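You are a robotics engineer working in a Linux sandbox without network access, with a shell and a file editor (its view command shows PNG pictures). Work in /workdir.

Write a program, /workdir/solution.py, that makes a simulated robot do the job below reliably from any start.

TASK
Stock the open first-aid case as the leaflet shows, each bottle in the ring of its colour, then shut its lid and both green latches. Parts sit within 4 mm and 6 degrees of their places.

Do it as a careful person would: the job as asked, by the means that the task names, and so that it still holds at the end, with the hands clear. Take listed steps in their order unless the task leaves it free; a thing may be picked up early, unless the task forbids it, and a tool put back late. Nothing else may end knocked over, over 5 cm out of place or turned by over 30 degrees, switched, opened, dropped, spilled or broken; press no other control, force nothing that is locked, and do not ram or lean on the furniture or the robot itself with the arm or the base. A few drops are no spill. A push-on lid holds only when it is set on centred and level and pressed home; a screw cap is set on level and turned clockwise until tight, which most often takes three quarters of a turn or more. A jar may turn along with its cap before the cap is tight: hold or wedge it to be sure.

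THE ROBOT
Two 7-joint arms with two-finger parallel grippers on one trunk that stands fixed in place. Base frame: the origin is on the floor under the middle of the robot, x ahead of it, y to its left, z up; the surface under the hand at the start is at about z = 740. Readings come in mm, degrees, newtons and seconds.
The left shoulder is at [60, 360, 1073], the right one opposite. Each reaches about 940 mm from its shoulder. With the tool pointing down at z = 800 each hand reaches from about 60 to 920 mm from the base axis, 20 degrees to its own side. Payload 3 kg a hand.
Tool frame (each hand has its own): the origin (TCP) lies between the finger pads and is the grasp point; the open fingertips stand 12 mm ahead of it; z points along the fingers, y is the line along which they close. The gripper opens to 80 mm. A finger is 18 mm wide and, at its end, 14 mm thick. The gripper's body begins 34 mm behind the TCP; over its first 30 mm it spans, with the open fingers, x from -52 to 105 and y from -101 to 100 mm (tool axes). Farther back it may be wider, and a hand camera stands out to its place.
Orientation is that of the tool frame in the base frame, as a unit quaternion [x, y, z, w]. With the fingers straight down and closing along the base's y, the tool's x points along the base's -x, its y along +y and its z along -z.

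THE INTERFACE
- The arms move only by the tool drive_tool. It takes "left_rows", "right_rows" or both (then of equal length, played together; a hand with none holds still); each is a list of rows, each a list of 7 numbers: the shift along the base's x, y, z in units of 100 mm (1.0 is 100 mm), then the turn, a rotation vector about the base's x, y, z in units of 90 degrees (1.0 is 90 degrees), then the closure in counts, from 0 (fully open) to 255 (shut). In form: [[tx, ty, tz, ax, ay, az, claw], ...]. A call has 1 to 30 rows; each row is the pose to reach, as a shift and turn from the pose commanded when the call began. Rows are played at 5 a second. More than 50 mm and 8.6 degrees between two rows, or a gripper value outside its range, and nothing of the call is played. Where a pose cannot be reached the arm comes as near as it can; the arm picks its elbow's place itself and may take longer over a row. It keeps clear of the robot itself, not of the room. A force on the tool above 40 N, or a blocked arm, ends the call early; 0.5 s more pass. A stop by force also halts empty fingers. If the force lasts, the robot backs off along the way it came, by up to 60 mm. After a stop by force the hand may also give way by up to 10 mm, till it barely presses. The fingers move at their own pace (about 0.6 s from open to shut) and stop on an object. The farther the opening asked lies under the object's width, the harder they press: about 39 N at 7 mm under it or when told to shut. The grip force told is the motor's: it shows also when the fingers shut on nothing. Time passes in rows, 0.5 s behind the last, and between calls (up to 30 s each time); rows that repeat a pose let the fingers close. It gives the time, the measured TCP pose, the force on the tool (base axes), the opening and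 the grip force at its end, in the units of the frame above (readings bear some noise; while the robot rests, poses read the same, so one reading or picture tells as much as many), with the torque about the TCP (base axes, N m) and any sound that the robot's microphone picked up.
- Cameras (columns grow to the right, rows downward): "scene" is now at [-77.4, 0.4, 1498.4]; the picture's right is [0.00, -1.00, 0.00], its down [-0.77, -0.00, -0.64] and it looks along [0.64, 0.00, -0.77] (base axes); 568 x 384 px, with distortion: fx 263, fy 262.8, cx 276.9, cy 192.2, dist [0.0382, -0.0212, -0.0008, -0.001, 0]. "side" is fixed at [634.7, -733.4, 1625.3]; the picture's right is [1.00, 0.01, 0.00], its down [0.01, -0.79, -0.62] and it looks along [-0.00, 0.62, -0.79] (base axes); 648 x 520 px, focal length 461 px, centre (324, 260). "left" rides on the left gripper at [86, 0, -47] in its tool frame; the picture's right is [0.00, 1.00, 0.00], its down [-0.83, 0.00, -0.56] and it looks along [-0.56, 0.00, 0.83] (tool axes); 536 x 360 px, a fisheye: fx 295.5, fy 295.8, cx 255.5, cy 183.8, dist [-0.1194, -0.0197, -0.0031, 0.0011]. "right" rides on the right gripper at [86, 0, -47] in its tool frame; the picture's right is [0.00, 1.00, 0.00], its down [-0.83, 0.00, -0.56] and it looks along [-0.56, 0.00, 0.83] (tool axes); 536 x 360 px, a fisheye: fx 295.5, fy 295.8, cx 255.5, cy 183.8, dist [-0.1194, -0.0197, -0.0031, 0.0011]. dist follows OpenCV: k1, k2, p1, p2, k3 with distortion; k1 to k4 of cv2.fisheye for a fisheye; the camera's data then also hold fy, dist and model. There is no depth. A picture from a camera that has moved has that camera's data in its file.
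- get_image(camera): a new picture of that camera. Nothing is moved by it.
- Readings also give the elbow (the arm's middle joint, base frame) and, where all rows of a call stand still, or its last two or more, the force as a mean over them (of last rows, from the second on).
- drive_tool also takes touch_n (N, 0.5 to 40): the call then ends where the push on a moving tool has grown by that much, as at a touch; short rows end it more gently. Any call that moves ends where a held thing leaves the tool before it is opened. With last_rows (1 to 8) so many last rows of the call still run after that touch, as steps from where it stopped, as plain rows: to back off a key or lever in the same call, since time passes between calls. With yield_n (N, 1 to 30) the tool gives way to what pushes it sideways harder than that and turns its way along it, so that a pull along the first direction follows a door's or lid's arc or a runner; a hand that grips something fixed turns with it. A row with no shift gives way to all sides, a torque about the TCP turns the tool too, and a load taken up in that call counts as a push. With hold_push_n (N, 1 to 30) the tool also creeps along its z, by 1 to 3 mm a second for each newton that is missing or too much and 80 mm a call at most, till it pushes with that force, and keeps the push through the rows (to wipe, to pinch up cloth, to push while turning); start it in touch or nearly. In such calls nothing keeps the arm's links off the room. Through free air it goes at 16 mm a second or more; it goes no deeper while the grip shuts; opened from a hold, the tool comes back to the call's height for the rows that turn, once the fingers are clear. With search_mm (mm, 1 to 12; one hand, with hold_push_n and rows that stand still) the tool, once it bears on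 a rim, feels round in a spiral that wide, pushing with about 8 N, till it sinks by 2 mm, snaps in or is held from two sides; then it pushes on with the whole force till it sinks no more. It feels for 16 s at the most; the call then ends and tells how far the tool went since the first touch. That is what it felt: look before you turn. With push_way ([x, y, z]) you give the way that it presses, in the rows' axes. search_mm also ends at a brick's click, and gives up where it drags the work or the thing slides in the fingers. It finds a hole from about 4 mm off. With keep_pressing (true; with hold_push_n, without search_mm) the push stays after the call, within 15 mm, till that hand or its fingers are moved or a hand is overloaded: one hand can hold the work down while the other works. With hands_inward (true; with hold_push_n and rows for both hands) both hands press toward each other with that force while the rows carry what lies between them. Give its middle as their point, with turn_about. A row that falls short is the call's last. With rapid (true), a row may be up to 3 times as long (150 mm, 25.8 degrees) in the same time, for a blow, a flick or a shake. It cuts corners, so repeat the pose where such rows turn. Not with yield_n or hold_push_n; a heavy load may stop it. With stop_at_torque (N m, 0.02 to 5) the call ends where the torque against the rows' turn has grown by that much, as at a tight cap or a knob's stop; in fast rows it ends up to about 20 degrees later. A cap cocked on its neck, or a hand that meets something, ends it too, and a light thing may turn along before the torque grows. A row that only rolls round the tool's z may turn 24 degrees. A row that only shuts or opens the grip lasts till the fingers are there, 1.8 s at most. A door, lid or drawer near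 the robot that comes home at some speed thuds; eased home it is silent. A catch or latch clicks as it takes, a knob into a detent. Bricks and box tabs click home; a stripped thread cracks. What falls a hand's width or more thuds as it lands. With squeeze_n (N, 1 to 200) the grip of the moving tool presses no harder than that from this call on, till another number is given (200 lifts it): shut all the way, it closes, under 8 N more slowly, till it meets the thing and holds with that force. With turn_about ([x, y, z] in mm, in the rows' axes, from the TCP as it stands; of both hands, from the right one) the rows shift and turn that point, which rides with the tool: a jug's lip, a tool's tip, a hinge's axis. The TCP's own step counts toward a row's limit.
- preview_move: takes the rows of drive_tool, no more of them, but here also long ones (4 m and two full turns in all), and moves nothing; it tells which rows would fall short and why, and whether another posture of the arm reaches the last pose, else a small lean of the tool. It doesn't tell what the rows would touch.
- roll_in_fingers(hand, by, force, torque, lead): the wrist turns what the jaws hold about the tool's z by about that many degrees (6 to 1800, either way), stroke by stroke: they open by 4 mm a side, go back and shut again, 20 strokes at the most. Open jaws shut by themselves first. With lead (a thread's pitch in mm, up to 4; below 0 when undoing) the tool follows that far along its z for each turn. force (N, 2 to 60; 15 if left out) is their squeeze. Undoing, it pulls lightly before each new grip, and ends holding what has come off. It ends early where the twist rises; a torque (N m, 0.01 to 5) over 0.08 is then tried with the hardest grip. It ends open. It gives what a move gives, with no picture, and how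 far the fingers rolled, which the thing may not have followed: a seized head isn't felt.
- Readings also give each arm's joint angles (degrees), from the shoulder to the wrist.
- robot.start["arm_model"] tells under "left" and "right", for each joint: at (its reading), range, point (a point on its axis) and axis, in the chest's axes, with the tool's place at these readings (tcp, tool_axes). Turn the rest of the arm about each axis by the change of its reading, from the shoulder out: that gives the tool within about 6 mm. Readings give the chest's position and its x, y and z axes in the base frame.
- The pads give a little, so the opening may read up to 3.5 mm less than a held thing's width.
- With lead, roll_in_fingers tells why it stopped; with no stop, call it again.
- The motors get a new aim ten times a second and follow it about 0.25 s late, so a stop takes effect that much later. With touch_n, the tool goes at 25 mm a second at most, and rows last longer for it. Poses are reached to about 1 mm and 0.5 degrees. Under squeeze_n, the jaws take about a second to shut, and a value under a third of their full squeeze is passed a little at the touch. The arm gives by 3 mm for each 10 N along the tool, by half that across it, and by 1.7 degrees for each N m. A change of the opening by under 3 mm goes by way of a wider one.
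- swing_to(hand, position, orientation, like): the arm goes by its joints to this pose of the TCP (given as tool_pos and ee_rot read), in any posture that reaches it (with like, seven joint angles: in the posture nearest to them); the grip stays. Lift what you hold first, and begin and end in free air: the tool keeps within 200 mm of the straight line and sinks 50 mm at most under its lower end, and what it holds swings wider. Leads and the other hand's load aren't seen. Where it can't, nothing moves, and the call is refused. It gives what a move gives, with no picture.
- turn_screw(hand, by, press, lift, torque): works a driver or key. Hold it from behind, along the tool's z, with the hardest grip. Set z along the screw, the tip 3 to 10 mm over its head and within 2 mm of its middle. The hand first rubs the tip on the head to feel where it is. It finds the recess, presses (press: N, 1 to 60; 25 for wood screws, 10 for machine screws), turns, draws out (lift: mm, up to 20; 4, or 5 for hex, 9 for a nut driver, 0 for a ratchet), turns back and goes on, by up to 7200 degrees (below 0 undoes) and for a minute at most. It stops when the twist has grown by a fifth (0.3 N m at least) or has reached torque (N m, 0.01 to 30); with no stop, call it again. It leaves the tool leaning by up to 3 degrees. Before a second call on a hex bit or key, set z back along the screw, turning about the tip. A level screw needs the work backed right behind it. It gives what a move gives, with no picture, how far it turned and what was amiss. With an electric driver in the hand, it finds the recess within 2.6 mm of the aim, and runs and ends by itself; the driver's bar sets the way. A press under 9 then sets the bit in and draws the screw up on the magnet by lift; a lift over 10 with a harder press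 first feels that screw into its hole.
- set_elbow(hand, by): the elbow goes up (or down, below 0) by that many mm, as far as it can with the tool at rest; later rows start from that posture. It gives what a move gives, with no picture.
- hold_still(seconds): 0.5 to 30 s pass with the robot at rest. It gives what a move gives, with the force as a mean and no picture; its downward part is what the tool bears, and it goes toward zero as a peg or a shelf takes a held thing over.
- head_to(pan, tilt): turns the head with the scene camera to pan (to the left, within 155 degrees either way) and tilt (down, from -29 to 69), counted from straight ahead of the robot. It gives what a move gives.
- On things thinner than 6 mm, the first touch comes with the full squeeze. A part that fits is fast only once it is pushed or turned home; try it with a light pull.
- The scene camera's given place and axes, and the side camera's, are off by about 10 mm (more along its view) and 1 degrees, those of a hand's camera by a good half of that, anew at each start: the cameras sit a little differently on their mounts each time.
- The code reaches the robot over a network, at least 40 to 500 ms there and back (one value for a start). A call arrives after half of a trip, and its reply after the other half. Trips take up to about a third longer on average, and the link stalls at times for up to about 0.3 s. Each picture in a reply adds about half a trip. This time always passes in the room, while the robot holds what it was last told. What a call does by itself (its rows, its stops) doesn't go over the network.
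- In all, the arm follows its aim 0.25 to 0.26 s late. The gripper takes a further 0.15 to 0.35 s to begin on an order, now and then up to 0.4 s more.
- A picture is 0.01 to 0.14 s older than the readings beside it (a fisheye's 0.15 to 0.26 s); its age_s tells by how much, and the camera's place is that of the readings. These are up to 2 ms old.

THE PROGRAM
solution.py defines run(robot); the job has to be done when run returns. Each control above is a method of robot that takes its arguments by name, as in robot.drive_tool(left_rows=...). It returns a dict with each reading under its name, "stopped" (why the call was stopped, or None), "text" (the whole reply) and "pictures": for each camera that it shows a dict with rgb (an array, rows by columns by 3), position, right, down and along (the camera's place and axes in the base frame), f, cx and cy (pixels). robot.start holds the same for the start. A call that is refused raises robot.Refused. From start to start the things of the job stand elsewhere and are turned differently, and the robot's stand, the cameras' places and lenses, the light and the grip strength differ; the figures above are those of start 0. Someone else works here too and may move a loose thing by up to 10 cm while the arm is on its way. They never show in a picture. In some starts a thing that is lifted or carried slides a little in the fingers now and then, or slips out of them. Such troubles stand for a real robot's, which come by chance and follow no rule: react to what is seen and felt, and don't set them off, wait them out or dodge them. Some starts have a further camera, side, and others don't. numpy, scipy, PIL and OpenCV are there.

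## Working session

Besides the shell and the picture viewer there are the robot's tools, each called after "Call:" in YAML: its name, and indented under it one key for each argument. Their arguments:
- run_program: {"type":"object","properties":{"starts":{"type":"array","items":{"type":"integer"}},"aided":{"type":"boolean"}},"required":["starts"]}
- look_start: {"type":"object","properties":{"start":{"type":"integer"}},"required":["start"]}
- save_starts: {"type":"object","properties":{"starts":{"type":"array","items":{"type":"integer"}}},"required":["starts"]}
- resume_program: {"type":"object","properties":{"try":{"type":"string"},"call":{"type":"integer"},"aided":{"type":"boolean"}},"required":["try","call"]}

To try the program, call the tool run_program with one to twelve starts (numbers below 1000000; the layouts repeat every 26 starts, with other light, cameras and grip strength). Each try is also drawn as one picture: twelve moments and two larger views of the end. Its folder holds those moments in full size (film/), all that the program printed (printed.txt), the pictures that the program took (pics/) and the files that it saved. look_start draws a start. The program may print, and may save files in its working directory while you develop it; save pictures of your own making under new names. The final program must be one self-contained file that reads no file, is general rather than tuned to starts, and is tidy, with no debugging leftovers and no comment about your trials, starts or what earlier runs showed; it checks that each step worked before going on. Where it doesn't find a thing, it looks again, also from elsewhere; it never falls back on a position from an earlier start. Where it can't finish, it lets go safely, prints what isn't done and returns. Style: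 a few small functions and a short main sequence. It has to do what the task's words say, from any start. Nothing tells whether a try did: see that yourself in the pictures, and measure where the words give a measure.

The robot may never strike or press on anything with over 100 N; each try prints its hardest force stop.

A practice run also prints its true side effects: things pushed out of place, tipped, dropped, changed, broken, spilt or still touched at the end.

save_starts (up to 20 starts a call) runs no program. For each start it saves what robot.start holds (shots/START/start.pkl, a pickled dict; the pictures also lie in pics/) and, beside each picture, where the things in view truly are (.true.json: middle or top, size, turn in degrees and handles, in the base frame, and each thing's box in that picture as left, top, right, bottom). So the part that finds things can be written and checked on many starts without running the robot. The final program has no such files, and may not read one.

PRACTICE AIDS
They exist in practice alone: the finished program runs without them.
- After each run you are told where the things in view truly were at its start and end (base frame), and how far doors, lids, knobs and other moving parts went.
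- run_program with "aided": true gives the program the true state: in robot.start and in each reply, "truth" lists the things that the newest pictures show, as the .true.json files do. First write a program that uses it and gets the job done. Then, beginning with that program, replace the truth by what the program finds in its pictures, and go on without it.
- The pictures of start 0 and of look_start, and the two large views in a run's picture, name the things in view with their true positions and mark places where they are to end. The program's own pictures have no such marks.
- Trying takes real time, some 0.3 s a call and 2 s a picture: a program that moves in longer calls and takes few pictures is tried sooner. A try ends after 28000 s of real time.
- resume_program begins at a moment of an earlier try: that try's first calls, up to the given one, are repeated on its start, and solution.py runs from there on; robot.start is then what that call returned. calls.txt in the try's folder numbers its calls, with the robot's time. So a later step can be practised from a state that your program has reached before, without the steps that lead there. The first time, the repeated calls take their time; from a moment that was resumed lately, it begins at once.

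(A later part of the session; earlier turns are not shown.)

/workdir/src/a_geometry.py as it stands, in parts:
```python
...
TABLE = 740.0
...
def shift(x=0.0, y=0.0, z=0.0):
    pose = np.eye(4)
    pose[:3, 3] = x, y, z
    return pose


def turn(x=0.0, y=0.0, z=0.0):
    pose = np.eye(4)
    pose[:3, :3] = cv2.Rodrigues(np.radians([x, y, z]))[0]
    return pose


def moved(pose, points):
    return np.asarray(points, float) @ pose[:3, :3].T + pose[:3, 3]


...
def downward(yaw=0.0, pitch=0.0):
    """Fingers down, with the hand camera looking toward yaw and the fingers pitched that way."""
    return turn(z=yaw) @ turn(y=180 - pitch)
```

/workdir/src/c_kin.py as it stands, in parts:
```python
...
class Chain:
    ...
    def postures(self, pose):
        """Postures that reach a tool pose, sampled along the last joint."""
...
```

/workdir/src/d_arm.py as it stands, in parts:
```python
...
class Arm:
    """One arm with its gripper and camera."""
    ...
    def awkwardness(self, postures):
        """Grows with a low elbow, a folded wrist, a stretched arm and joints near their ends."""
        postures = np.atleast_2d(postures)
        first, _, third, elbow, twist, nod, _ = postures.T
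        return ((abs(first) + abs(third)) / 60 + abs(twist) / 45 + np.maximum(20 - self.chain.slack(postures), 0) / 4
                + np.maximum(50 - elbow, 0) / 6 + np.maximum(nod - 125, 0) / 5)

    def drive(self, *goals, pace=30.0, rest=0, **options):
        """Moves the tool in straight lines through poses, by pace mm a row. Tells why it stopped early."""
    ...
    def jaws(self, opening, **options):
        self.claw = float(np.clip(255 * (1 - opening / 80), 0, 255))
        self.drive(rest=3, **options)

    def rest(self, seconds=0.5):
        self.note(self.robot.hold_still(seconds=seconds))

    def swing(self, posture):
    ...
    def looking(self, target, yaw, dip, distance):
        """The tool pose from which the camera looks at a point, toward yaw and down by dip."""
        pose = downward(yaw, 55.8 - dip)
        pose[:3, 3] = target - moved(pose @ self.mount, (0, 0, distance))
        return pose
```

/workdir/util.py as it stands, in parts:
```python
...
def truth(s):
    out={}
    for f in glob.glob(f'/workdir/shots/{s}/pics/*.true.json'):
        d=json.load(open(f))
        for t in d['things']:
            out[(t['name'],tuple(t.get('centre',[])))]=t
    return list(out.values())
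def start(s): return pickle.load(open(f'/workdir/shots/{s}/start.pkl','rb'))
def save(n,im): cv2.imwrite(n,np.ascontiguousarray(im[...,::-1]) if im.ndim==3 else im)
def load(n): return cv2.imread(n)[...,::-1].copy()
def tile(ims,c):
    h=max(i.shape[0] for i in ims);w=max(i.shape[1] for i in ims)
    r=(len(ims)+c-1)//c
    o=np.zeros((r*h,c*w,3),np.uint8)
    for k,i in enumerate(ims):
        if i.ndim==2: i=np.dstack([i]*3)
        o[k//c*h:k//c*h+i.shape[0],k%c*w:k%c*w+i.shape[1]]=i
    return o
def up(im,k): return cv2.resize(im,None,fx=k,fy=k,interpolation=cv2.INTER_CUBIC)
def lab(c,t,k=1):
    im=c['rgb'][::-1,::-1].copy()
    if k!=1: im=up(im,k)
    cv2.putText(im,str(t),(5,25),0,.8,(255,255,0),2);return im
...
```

View /workdir/v/t.png

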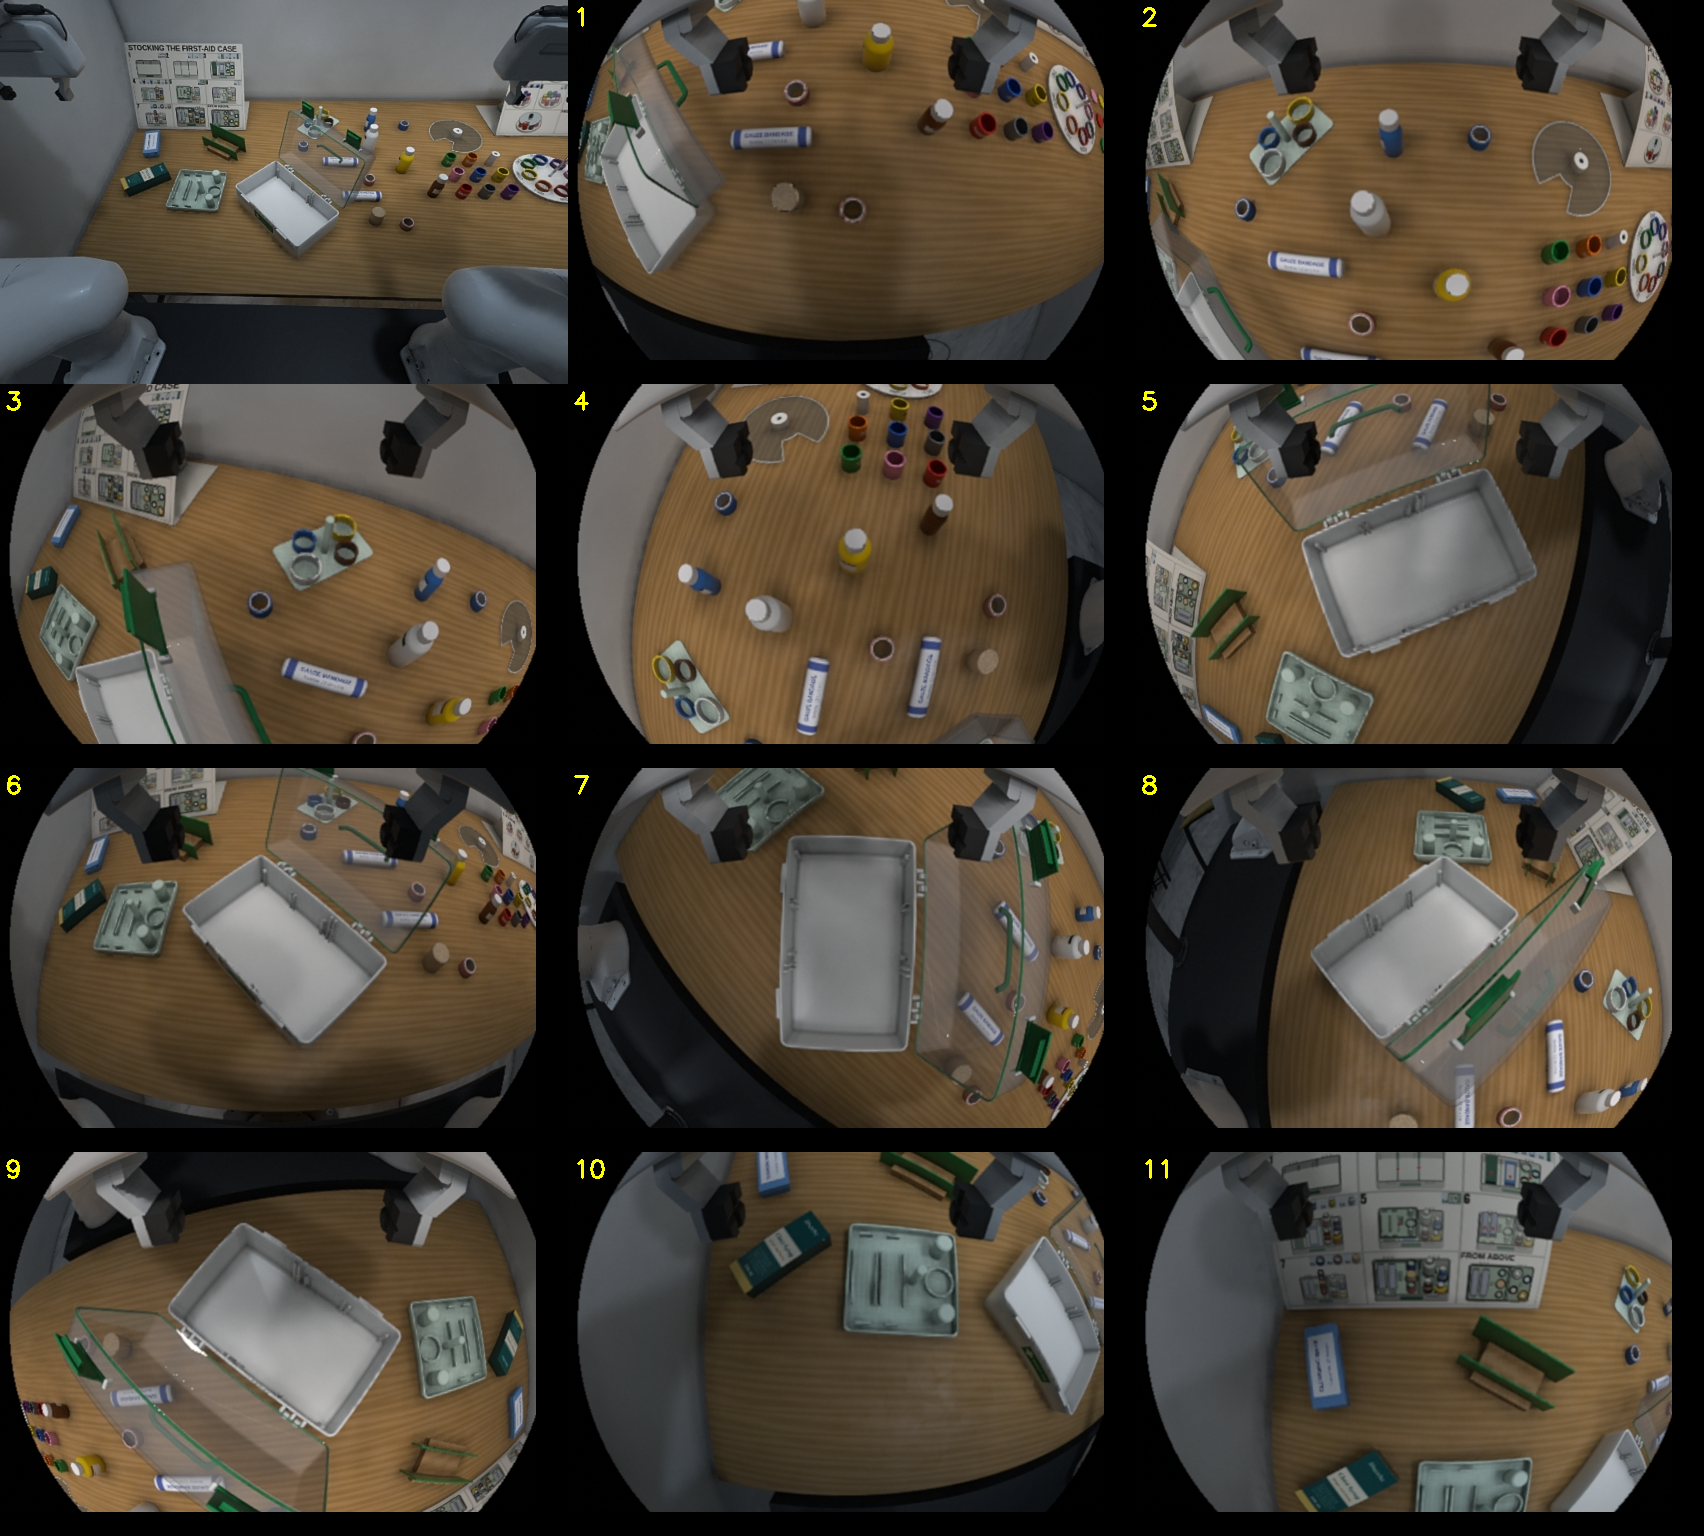

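```bash
cd /workdir && cat > x.py <<'EOF'


import pickle
def run(robot):
    L,R=Arm(robot,'left'),Arm(robot,'right');L.other,R.other=R,L;pics=[]
    t=[t for t in robot.start['truth'] if 'case' in t['name']][0]
    C=shift(*t['centre'][:2],TABLE)@turn(z=t['yaw'])@shift(y=-2.5)
    def go(A,T):
        Q=A.chain.postures(T)
        if not len(Q): print('none',T[:3,3]);return False
        q=Q[np.argmin(A.awkwardness(Q)+abs(Q-A.posture).max(1)/100)];q0=A.posture;n=int(abs(q-q0).max()/120)+1
        for k in range(1,n+1): A.swing(q0+(q-q0)*k/n)
    def shot(A,tag):
        A.rest();c=robot.get_image(camera=A.side)['pictures'][A.side];c.update(tag=tag,side=A.side,tool=A.pose,q=A.posture);pics.append(c)
    for A in (L,R): A.drive(shift(z=1180-A.pose[2,3])@A.pose)
    go(L,shift(330,400,1230)@downward(0))
    go(L,L.looking(moved(C,(0,20,130)),t['yaw'],30,450))
    R.jaws(0)
    go(R,C@shift(0,222,380)@downward(0))
    R.drive(C@shift(0,222,225)@downward(0))
    shot(L,'0')
    for th in (100,90,80,70,60,50,40):
        p=moved(shift(0,90,75)@turn(x=-th),(0,-173,59))
        s=R.drive(C@shift(0,p[1]+14,p[2]-4)@downward(0),pace=5,rest=2)
        print(th,s,C[:3,:3].T@R.force,[l for l in R.text.split('\n') if 'sound' in l or 'hear' in l]);shot(L,th)
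        print([l for l in L.text.split('\n') if 'sound' in l or 'hear' in l])
    print(R.text)
    pickle.dump(pics,open('pics.pkl','wb'))
EOF
cat src/a_geometry.py src/c_kin.py src/d_arm.py x.py > solution.py; python -c "
from util import *
print([ (t['centre'],t['yaw']) for t in truth(3) if 'case' in t['name']])"
```

```text
[([444.0, -5.0, 780.0], -138.0)]
```

Call:
run_program:
  starts: [3]
  aided: true

```text
start 3: the program ran to its end; ended at 50 s after 32 calls; force stops 0; side effects: none; picture: runs/012_start3/film.png
truly, at the start (base frame, mm): first-aid case middle [444.0, -5.0, 780.0], turned -138.0 degrees; low divider middle [705.0, 235.0, 767.0], turned -122.0 degrees; tall divider middle [747.0, 208.0, 780.0], turned -122.0 degrees; chest syrup carton middle [558.0, 455.0, 760.0], turned -146.0 degrees; blue wipes pack middle [735.0, 489.0, 754.0], turned -78.0 degrees; spirit bottle middle [725.0, -300.0, 798.0], turned 123.0 degrees; lotion bottle middle [633.0, -402.0, 789.0], turned 108.0 degrees; saline bottle middle [845.0, -323.0, 788.0], turned 144.0 degrees; iodine bottle middle [526.0, -476.0, 784.0], turned -52.0 degrees; bottle carrier middle [871.0, -132.0, 784.0], turned 47.0 degrees; sleeved gauze bandage middle [506.0, -245.0, 754.0], turned -180.0 degrees; sleeved gauze bandage middle [657.0, -194.0, 754.0], turned 179.0 degrees; pink strapping roll middle [404.0, -363.0, 752.0], turned -87.0 degrees; pink strapping roll middle [575.0, -281.0, 752.0], turned -174.0 degrees; blue strapping roll middle [860.0, -460.0, 752.0], turned 49.0 degrees; blue strapping roll middle [737.0, -68.0, 752.0], turned 166.0 degrees
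truly, at the end (base frame, mm): first-aid case middle [444.0, -4.0, 780.0], turned -138.0 degrees; low divider middle [705.0, 235.0, 767.0], turned -122.0 degrees; tall divider middle [747.0, 208.0, 780.0], turned -122.0 degrees; chest syrup carton middle [558.0, 455.0, 760.0], turned -146.0 degrees; blue wipes pack middle [735.0, 489.0, 754.0], turned -78.0 degrees; spirit bottle middle [725.0, -300.0, 798.0], turned 123.0 degrees; lotion bottle middle [633.0, -402.0, 789.0], turned 108.0 degrees; saline bottle middle [845.0, -323.0, 788.0], turned 144.0 degrees; iodine bottle middle [526.0, -476.0, 784.0], turned -52.0 degrees; bottle carrier middle [871.0, -132.0, 784.0], turned 47.0 degrees; sleeved gauze bandage middle [506.0, -245.0, 754.0], turned -180.0 degrees; sleeved gauze bandage middle [657.0, -194.0, 754.0], turned 179.0 degrees; pink strapping roll middle [404.0, -363.0, 752.0], turned -87.0 degrees; pink strapping roll middle [575.0, -281.0, 752.0], turned -174.0 degrees; blue strapping roll middle [860.0, -460.0, 752.0], turned 49.0 degrees; blue strapping roll middle [737.0, -68.0, 752.0], turned 166.0 degrees
100 None [0.24544798 0.72094056 0.        ] []
[]
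90 None [-0.00740142  0.14122754  0.1       ] []
[]
80 None [-0.77305078 -0.11132159  0.1       ] []
[]
70 None [ 0.09681901  0.85476668 -0.2       ] []
[]
60 None [-0.47549258  0.96638854 -0.7       ] ['heard: thud']
[]
50 None [ 0.07431448 -0.06691306  0.3       ] []
[]
40 None [ 0.83256242  0.32686362 -0.7       ] []
[]
time_s: 48.5
left_tool_pos: [672.7, 176.9, 1089.5]
left_ee_rot: [0.91, 0.35, -0.208, 0.078]
left_ft_force: [0.6, 0.8, 0.3]
left_mean force: [0.16, -0.22, 0.33]
left_ft_torque: [-0.01, -0.05, -0.03]
left_gripper_width: 79.8
left_finger_force: 0.1
left_joint angles: [5.3, 26.4, 6.5, 78.7, 17.4, 90.9, -128.6]
left_elbow: [272.2, 331.9, 1320.4]
right_tool_pos: [448.3, -9.6, 967.5]
right_ee_rot: [0.933, 0.359, 0.001, -0.002]
right_ft_force: [-0.4, -0.8, -0.7]
right_mean force: [-0.13, 0.0, -0.07]
right_ft_torque: [-0.01, 0.01, 0.02]
right_gripper_width: 0.0
right_finger_force: 17.4
right_joint angles: [-36.1, 19.2, 79.7, 129.8, -25.3, 49.3, -162.0]
right_elbow: [201.3, -363.8, 1362.6]
right joints allow a turn about the tool's z of: [290.0, -70.0]
chest position: [0.1, -0.1, 1073.0]
chest axes: [[1.0, 0.0, 0.0], [0.0, 1.0, 0.0], [0.0, 0.0, 1.0]]
head pan, tilt: [1.6, 51.8]
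```

```bash
cd /workdir && python -c "
from util import *
P=pickle.load(open('runs/012_start3/pics.pkl','rb'))
save('v/t.png',tile([lab(c,c['tag']) for c in P[:6]],3))"
```

```text
(no output)
```

View /workdir/v/t.png

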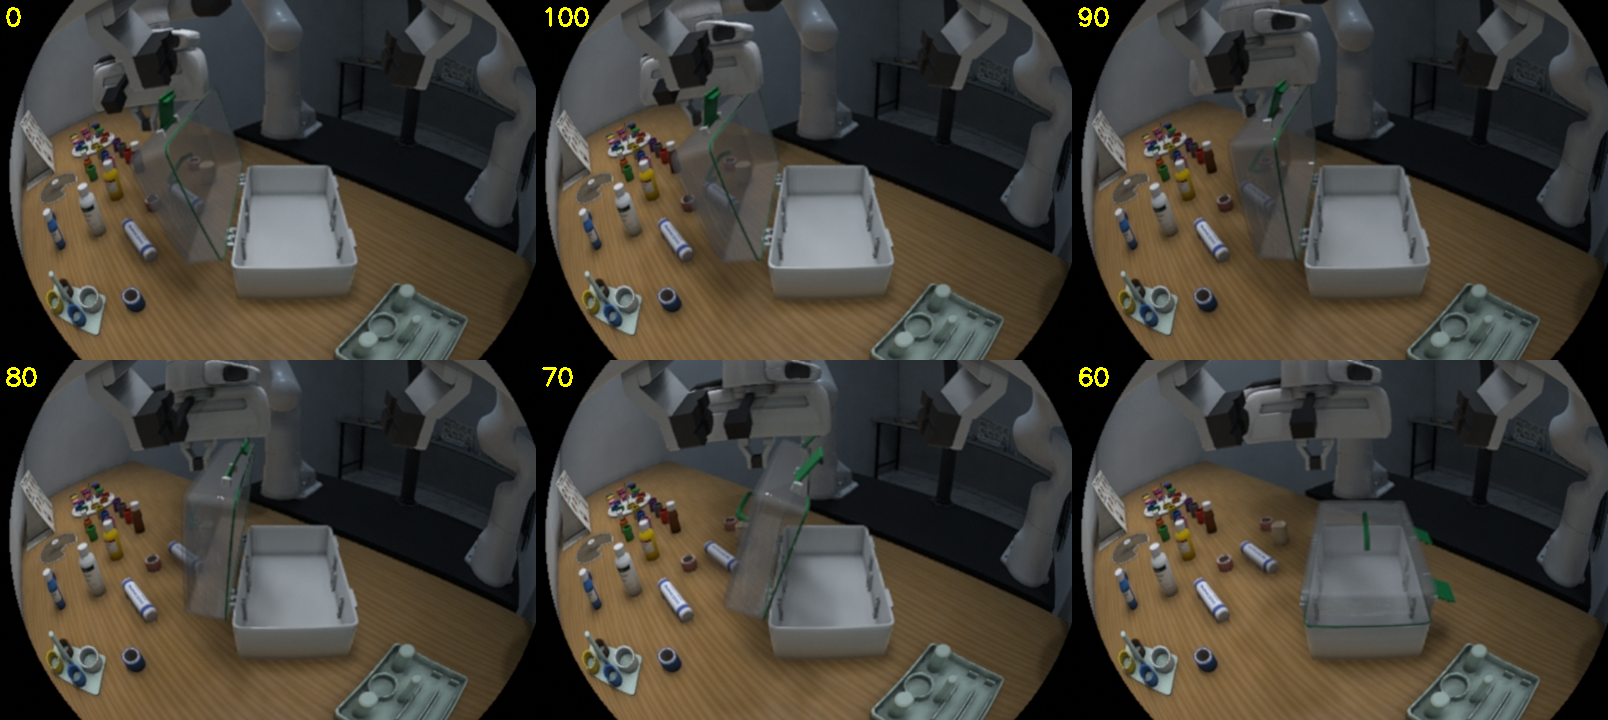

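```bash
cd /workdir
cat > x.py <<'EOF'


import pickle
np.set_printoptions(suppress=True,precision=1)
def run(robot):
    L,R=Arm(robot,'left'),Arm(robot,'right');L.other,R.other=R,L;pics=[]
    t=[t for t in robot.start['truth'] if 'case' in t['name']][0]
    C=shift(*t['centre'][:2],TABLE)@turn(z=t['yaw'])@shift(y=-2.5)
    def go(A,T):
        Q=A.chain.postures(T)
        if not len(Q): print('none',T[:3,3]);return False
        q=Q[np.argmin(A.awkwardness(Q)+abs(Q-A.posture).max(1)/100)];q0=A.posture;n=int(abs(q-q0).max()/120)+1
        for k in range(1,n+1): A.swing(q0+(q-q0)*k/n)
    def shot(A,tag):
        A.rest();c=robot.get_image(camera=A.side)['pictures'][A.side];c.update(tag=tag,side=A.side,tool=A.pose,q=A.posture);pics.append(c)
    def log(tag,s): print(tag,s and s[:20],moved(inv(C),R.pose[:3,3]),C[:3,:3].T@R.force,R.width,[l for l in R.text.split('\n') if 'hear' in l])
    for A in (L,R): A.drive(shift(z=1180-A.pose[2,3])@A.pose)
    go(L,shift(330,400,1230)@downward(0))
    go(L,L.looking(moved(C,(0,-20,130)),t['yaw']+15,30,430))
    R.jaws(62)
    at=lambda th:C@shift(*moved(shift(0,90,75)@turn(x=-th),(-80,-180.7-16,15)))@downward(-90,-15)@shift(z=-3)
    go(R,shift(z=130)@at(104))
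    log('over',R.drive(at(104),pace=10,touch_n=4));shot(R,'r')
    R.jaws(0,squeeze_n=6);log('grip',None)
    shot(L,'0')
    for th in (80,56,32,8,0):
        log(th,R.drive(*[at(a) for a in np.arange(th+20,th-1,-4)[-2 if th==0 else 0:]],pace=7,rest=1));shot(L,th)
    R.jaws(60);R.drive(shift(z=60)@R.pose);R.jaws(0,squeeze_n=200)
    for x in (-80,80):
        tip=lambda y,z:C@shift(x,y,z)@downward(-90,-25)@shift(-9,0,-12)
        R.drive(tip(-118,140))
        log('a',R.drive(tip(-118,100),tip(-116,78),tip(-106,62),pace=4,touch_n=5));shot(L,'a')
        for y in range(-100,-87,2):
            log(y,R.drive(tip(y,58),pace=3,rest=3))
        shot(L,'b')
        R.drive(tip(-118,60),tip(-118,140))
    shot(L,'end')
    pickle.dump(pics,open('pics.pkl','wb'))
EOF
cat src/a_geometry.py src/c_kin.py src/d_arm.py x.py > solution.py
```

```text
(no output)
```

Call:
run_program:
  starts: [3]
  aided: true

```text
start 3: the program ran to its end; ended at 100 s after 60 calls; force stops 0; side effects: none; picture: runs/013_start3/film.png
truly, at the start (base frame, mm): first-aid case middle [444.0, -5.0, 780.0], turned -138.0 degrees; low divider middle [705.0, 235.0, 767.0], turned -122.0 degrees; tall divider middle [747.0, 208.0, 780.0], turned -122.0 degrees; chest syrup carton middle [558.0, 455.0, 760.0], turned -146.0 degrees; blue wipes pack middle [735.0, 489.0, 754.0], turned -78.0 degrees; spirit bottle middle [725.0, -300.0, 798.0], turned 123.0 degrees; lotion bottle middle [633.0, -402.0, 789.0], turned 108.0 degrees; saline bottle middle [845.0, -323.0, 788.0], turned 144.0 degrees; iodine bottle middle [526.0, -476.0, 784.0], turned -52.0 degrees; bottle carrier middle [871.0, -132.0, 784.0], turned 47.0 degrees; sleeved gauze bandage middle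 [506.0, -245.0, 754.0], turned -180.0 degrees; sleeved gauze bandage middle [657.0, -194.0, 754.0], turned 179.0 degrees; pink strapping roll middle [404.0, -363.0, 752.0], turned -87.0 degrees; pink strapping roll middle [575.0, -281.0, 752.0], turned -174.0 degrees; blue strapping roll middle [860.0, -460.0, 752.0], turned 49.0 degrees; blue strapping roll middle [737.0, -68.0, 752.0], turned 166.0 degrees
truly, at the end (base frame, mm): first-aid case middle [449.0, -9.0, 780.0], turned -139.0 degrees; low divider middle [705.0, 235.0, 767.0], turned -122.0 degrees; tall divider middle [747.0, 208.0, 780.0], turned -122.0 degrees; chest syrup carton middle [558.0, 455.0, 760.0], turned -146.0 degrees; blue wipes pack middle [735.0, 489.0, 754.0], turned -78.0 degrees; spirit bottle middle [725.0, -300.0, 798.0], turned 123.0 degrees; lotion bottle middle [633.0, -402.0, 789.0], turned 108.0 degrees; saline bottle middle [845.0, -323.0, 788.0], turned 144.0 degrees; iodine bottle middle [526.0, -476.0, 784.0], turned -52.0 degrees; bottle carrier middle [871.0, -132.0, 784.0], turned 47.0 degrees; sleeved gauze bandage middle [506.0, -245.0, 754.0], turned -180.0 degrees; sleeved gauze bandage middle [657.0, -194.0, 754.0], turned 179.0 degrees; pink strapping roll middle [404.0, -363.0, 752.0], turned -87.0 degrees; pink strapping roll middle [575.0, -281.0, 752.0], turned -174.0 degrees; blue strapping roll middle [860.0, -460.0, 752.0], turned 49.0 degrees; blue strapping roll middle [737.0, -68.0, 752.0], turned 166.0 degrees
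over None [-79.8 151.6 265. ] [-0.4  0.1 -0.3] 62.2 []
grip None [-80.  151.6 265.1] [-0.9  0.2 -0.2] 45.0 []
80 None [-80.   69.1 275.8] [ 0.4 -0.3  3.8] 45.0 []
56 None [-80.2  -8.9 248.7] [ 0.5 -1.7  3.9] 44.8 []
32 None [-79.5 -68.6 193.8] [-0.1  0.8  0.3] 44.8 []
8 None [ -80.2 -103.6  119.8] [-0.8 -0.5 -0.4] 44.8 []
0 None [ -81.3 -109.5  107.6] [ 8.7  1.2 28.4] 44.7 ['heard: thud']
a None [ -79.4 -120.7   68.3] [-0.1 -0.  -0.1] 0.0 []
-100 None [ -80.1 -112.7   65.1] [-0.9  0.5 -0.9] 0.0 ['heard: click']
-98 None [ -79.5 -111.1   64.8] [-0.3 -0.4  0.1] 0.0 []
-96 None [ -79.9 -109.7   65.2] [-0.3  0.1 -0.6] 0.0 []
-94 None [ -80.7 -106.7   65.4] [-1.1 -0.3  0.2] 0.0 []
-92 None [ -79.4 -105.3   64.9] [-0.1 -1.2  0.6] 0.0 []
-90 None [ -80.5 -103.5   65.1] [-0.2 -1.1  1. ] 0.0 []
-88 None [ -79.5 -101.3   64.8] [-0.4  0.2 -0.1] 0.0 []
a None [  80.1 -119.7   69.7] [ 1.   0.1 -0.4] 0.0 []
-100 None [  80.1 -113.6   64.1] [-0.   0.1 -0.4] 0.0 ['heard: click']
-98 None [  79.4 -110.7   65.5] [ 0.2 -0.3  0.1] 0.0 []
-96 None [  80.  -109.9   65.7] [-0.3  0.1 -0.2] 0.0 []
-94 None [  80.4 -106.7   64.1] [0.3 0.1 0.3] 0.0 []
-92 None [  79.3 -104.7   65.4] [ 1.5  0.4 -0.5] 0.0 []
-90 None [  80.1 -103.8   65.5] [ 1.1 -0.4 -0.2] 0.0 []
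-88 None [  80.3 -101.    64.8] [-0.7 -1.   0.1] 0.0 []
```

```bash
cd /workdir && python -c "
from util import *
P=pickle.load(open('runs/013_start3/pics.pkl','rb'))
def f(c):
    im=up(c['rgb'][::-1,::-1][40:330,100:440],1.3);im=np.clip(im*1.3,0,255).astype(np.uint8);cv2.putText(im,str(c['tag']),(5,25),0,.8,(255,255,0),2);return im
save('v/t.png',tile([f(c) for c in P],4))"
```

```text
(no output)
```

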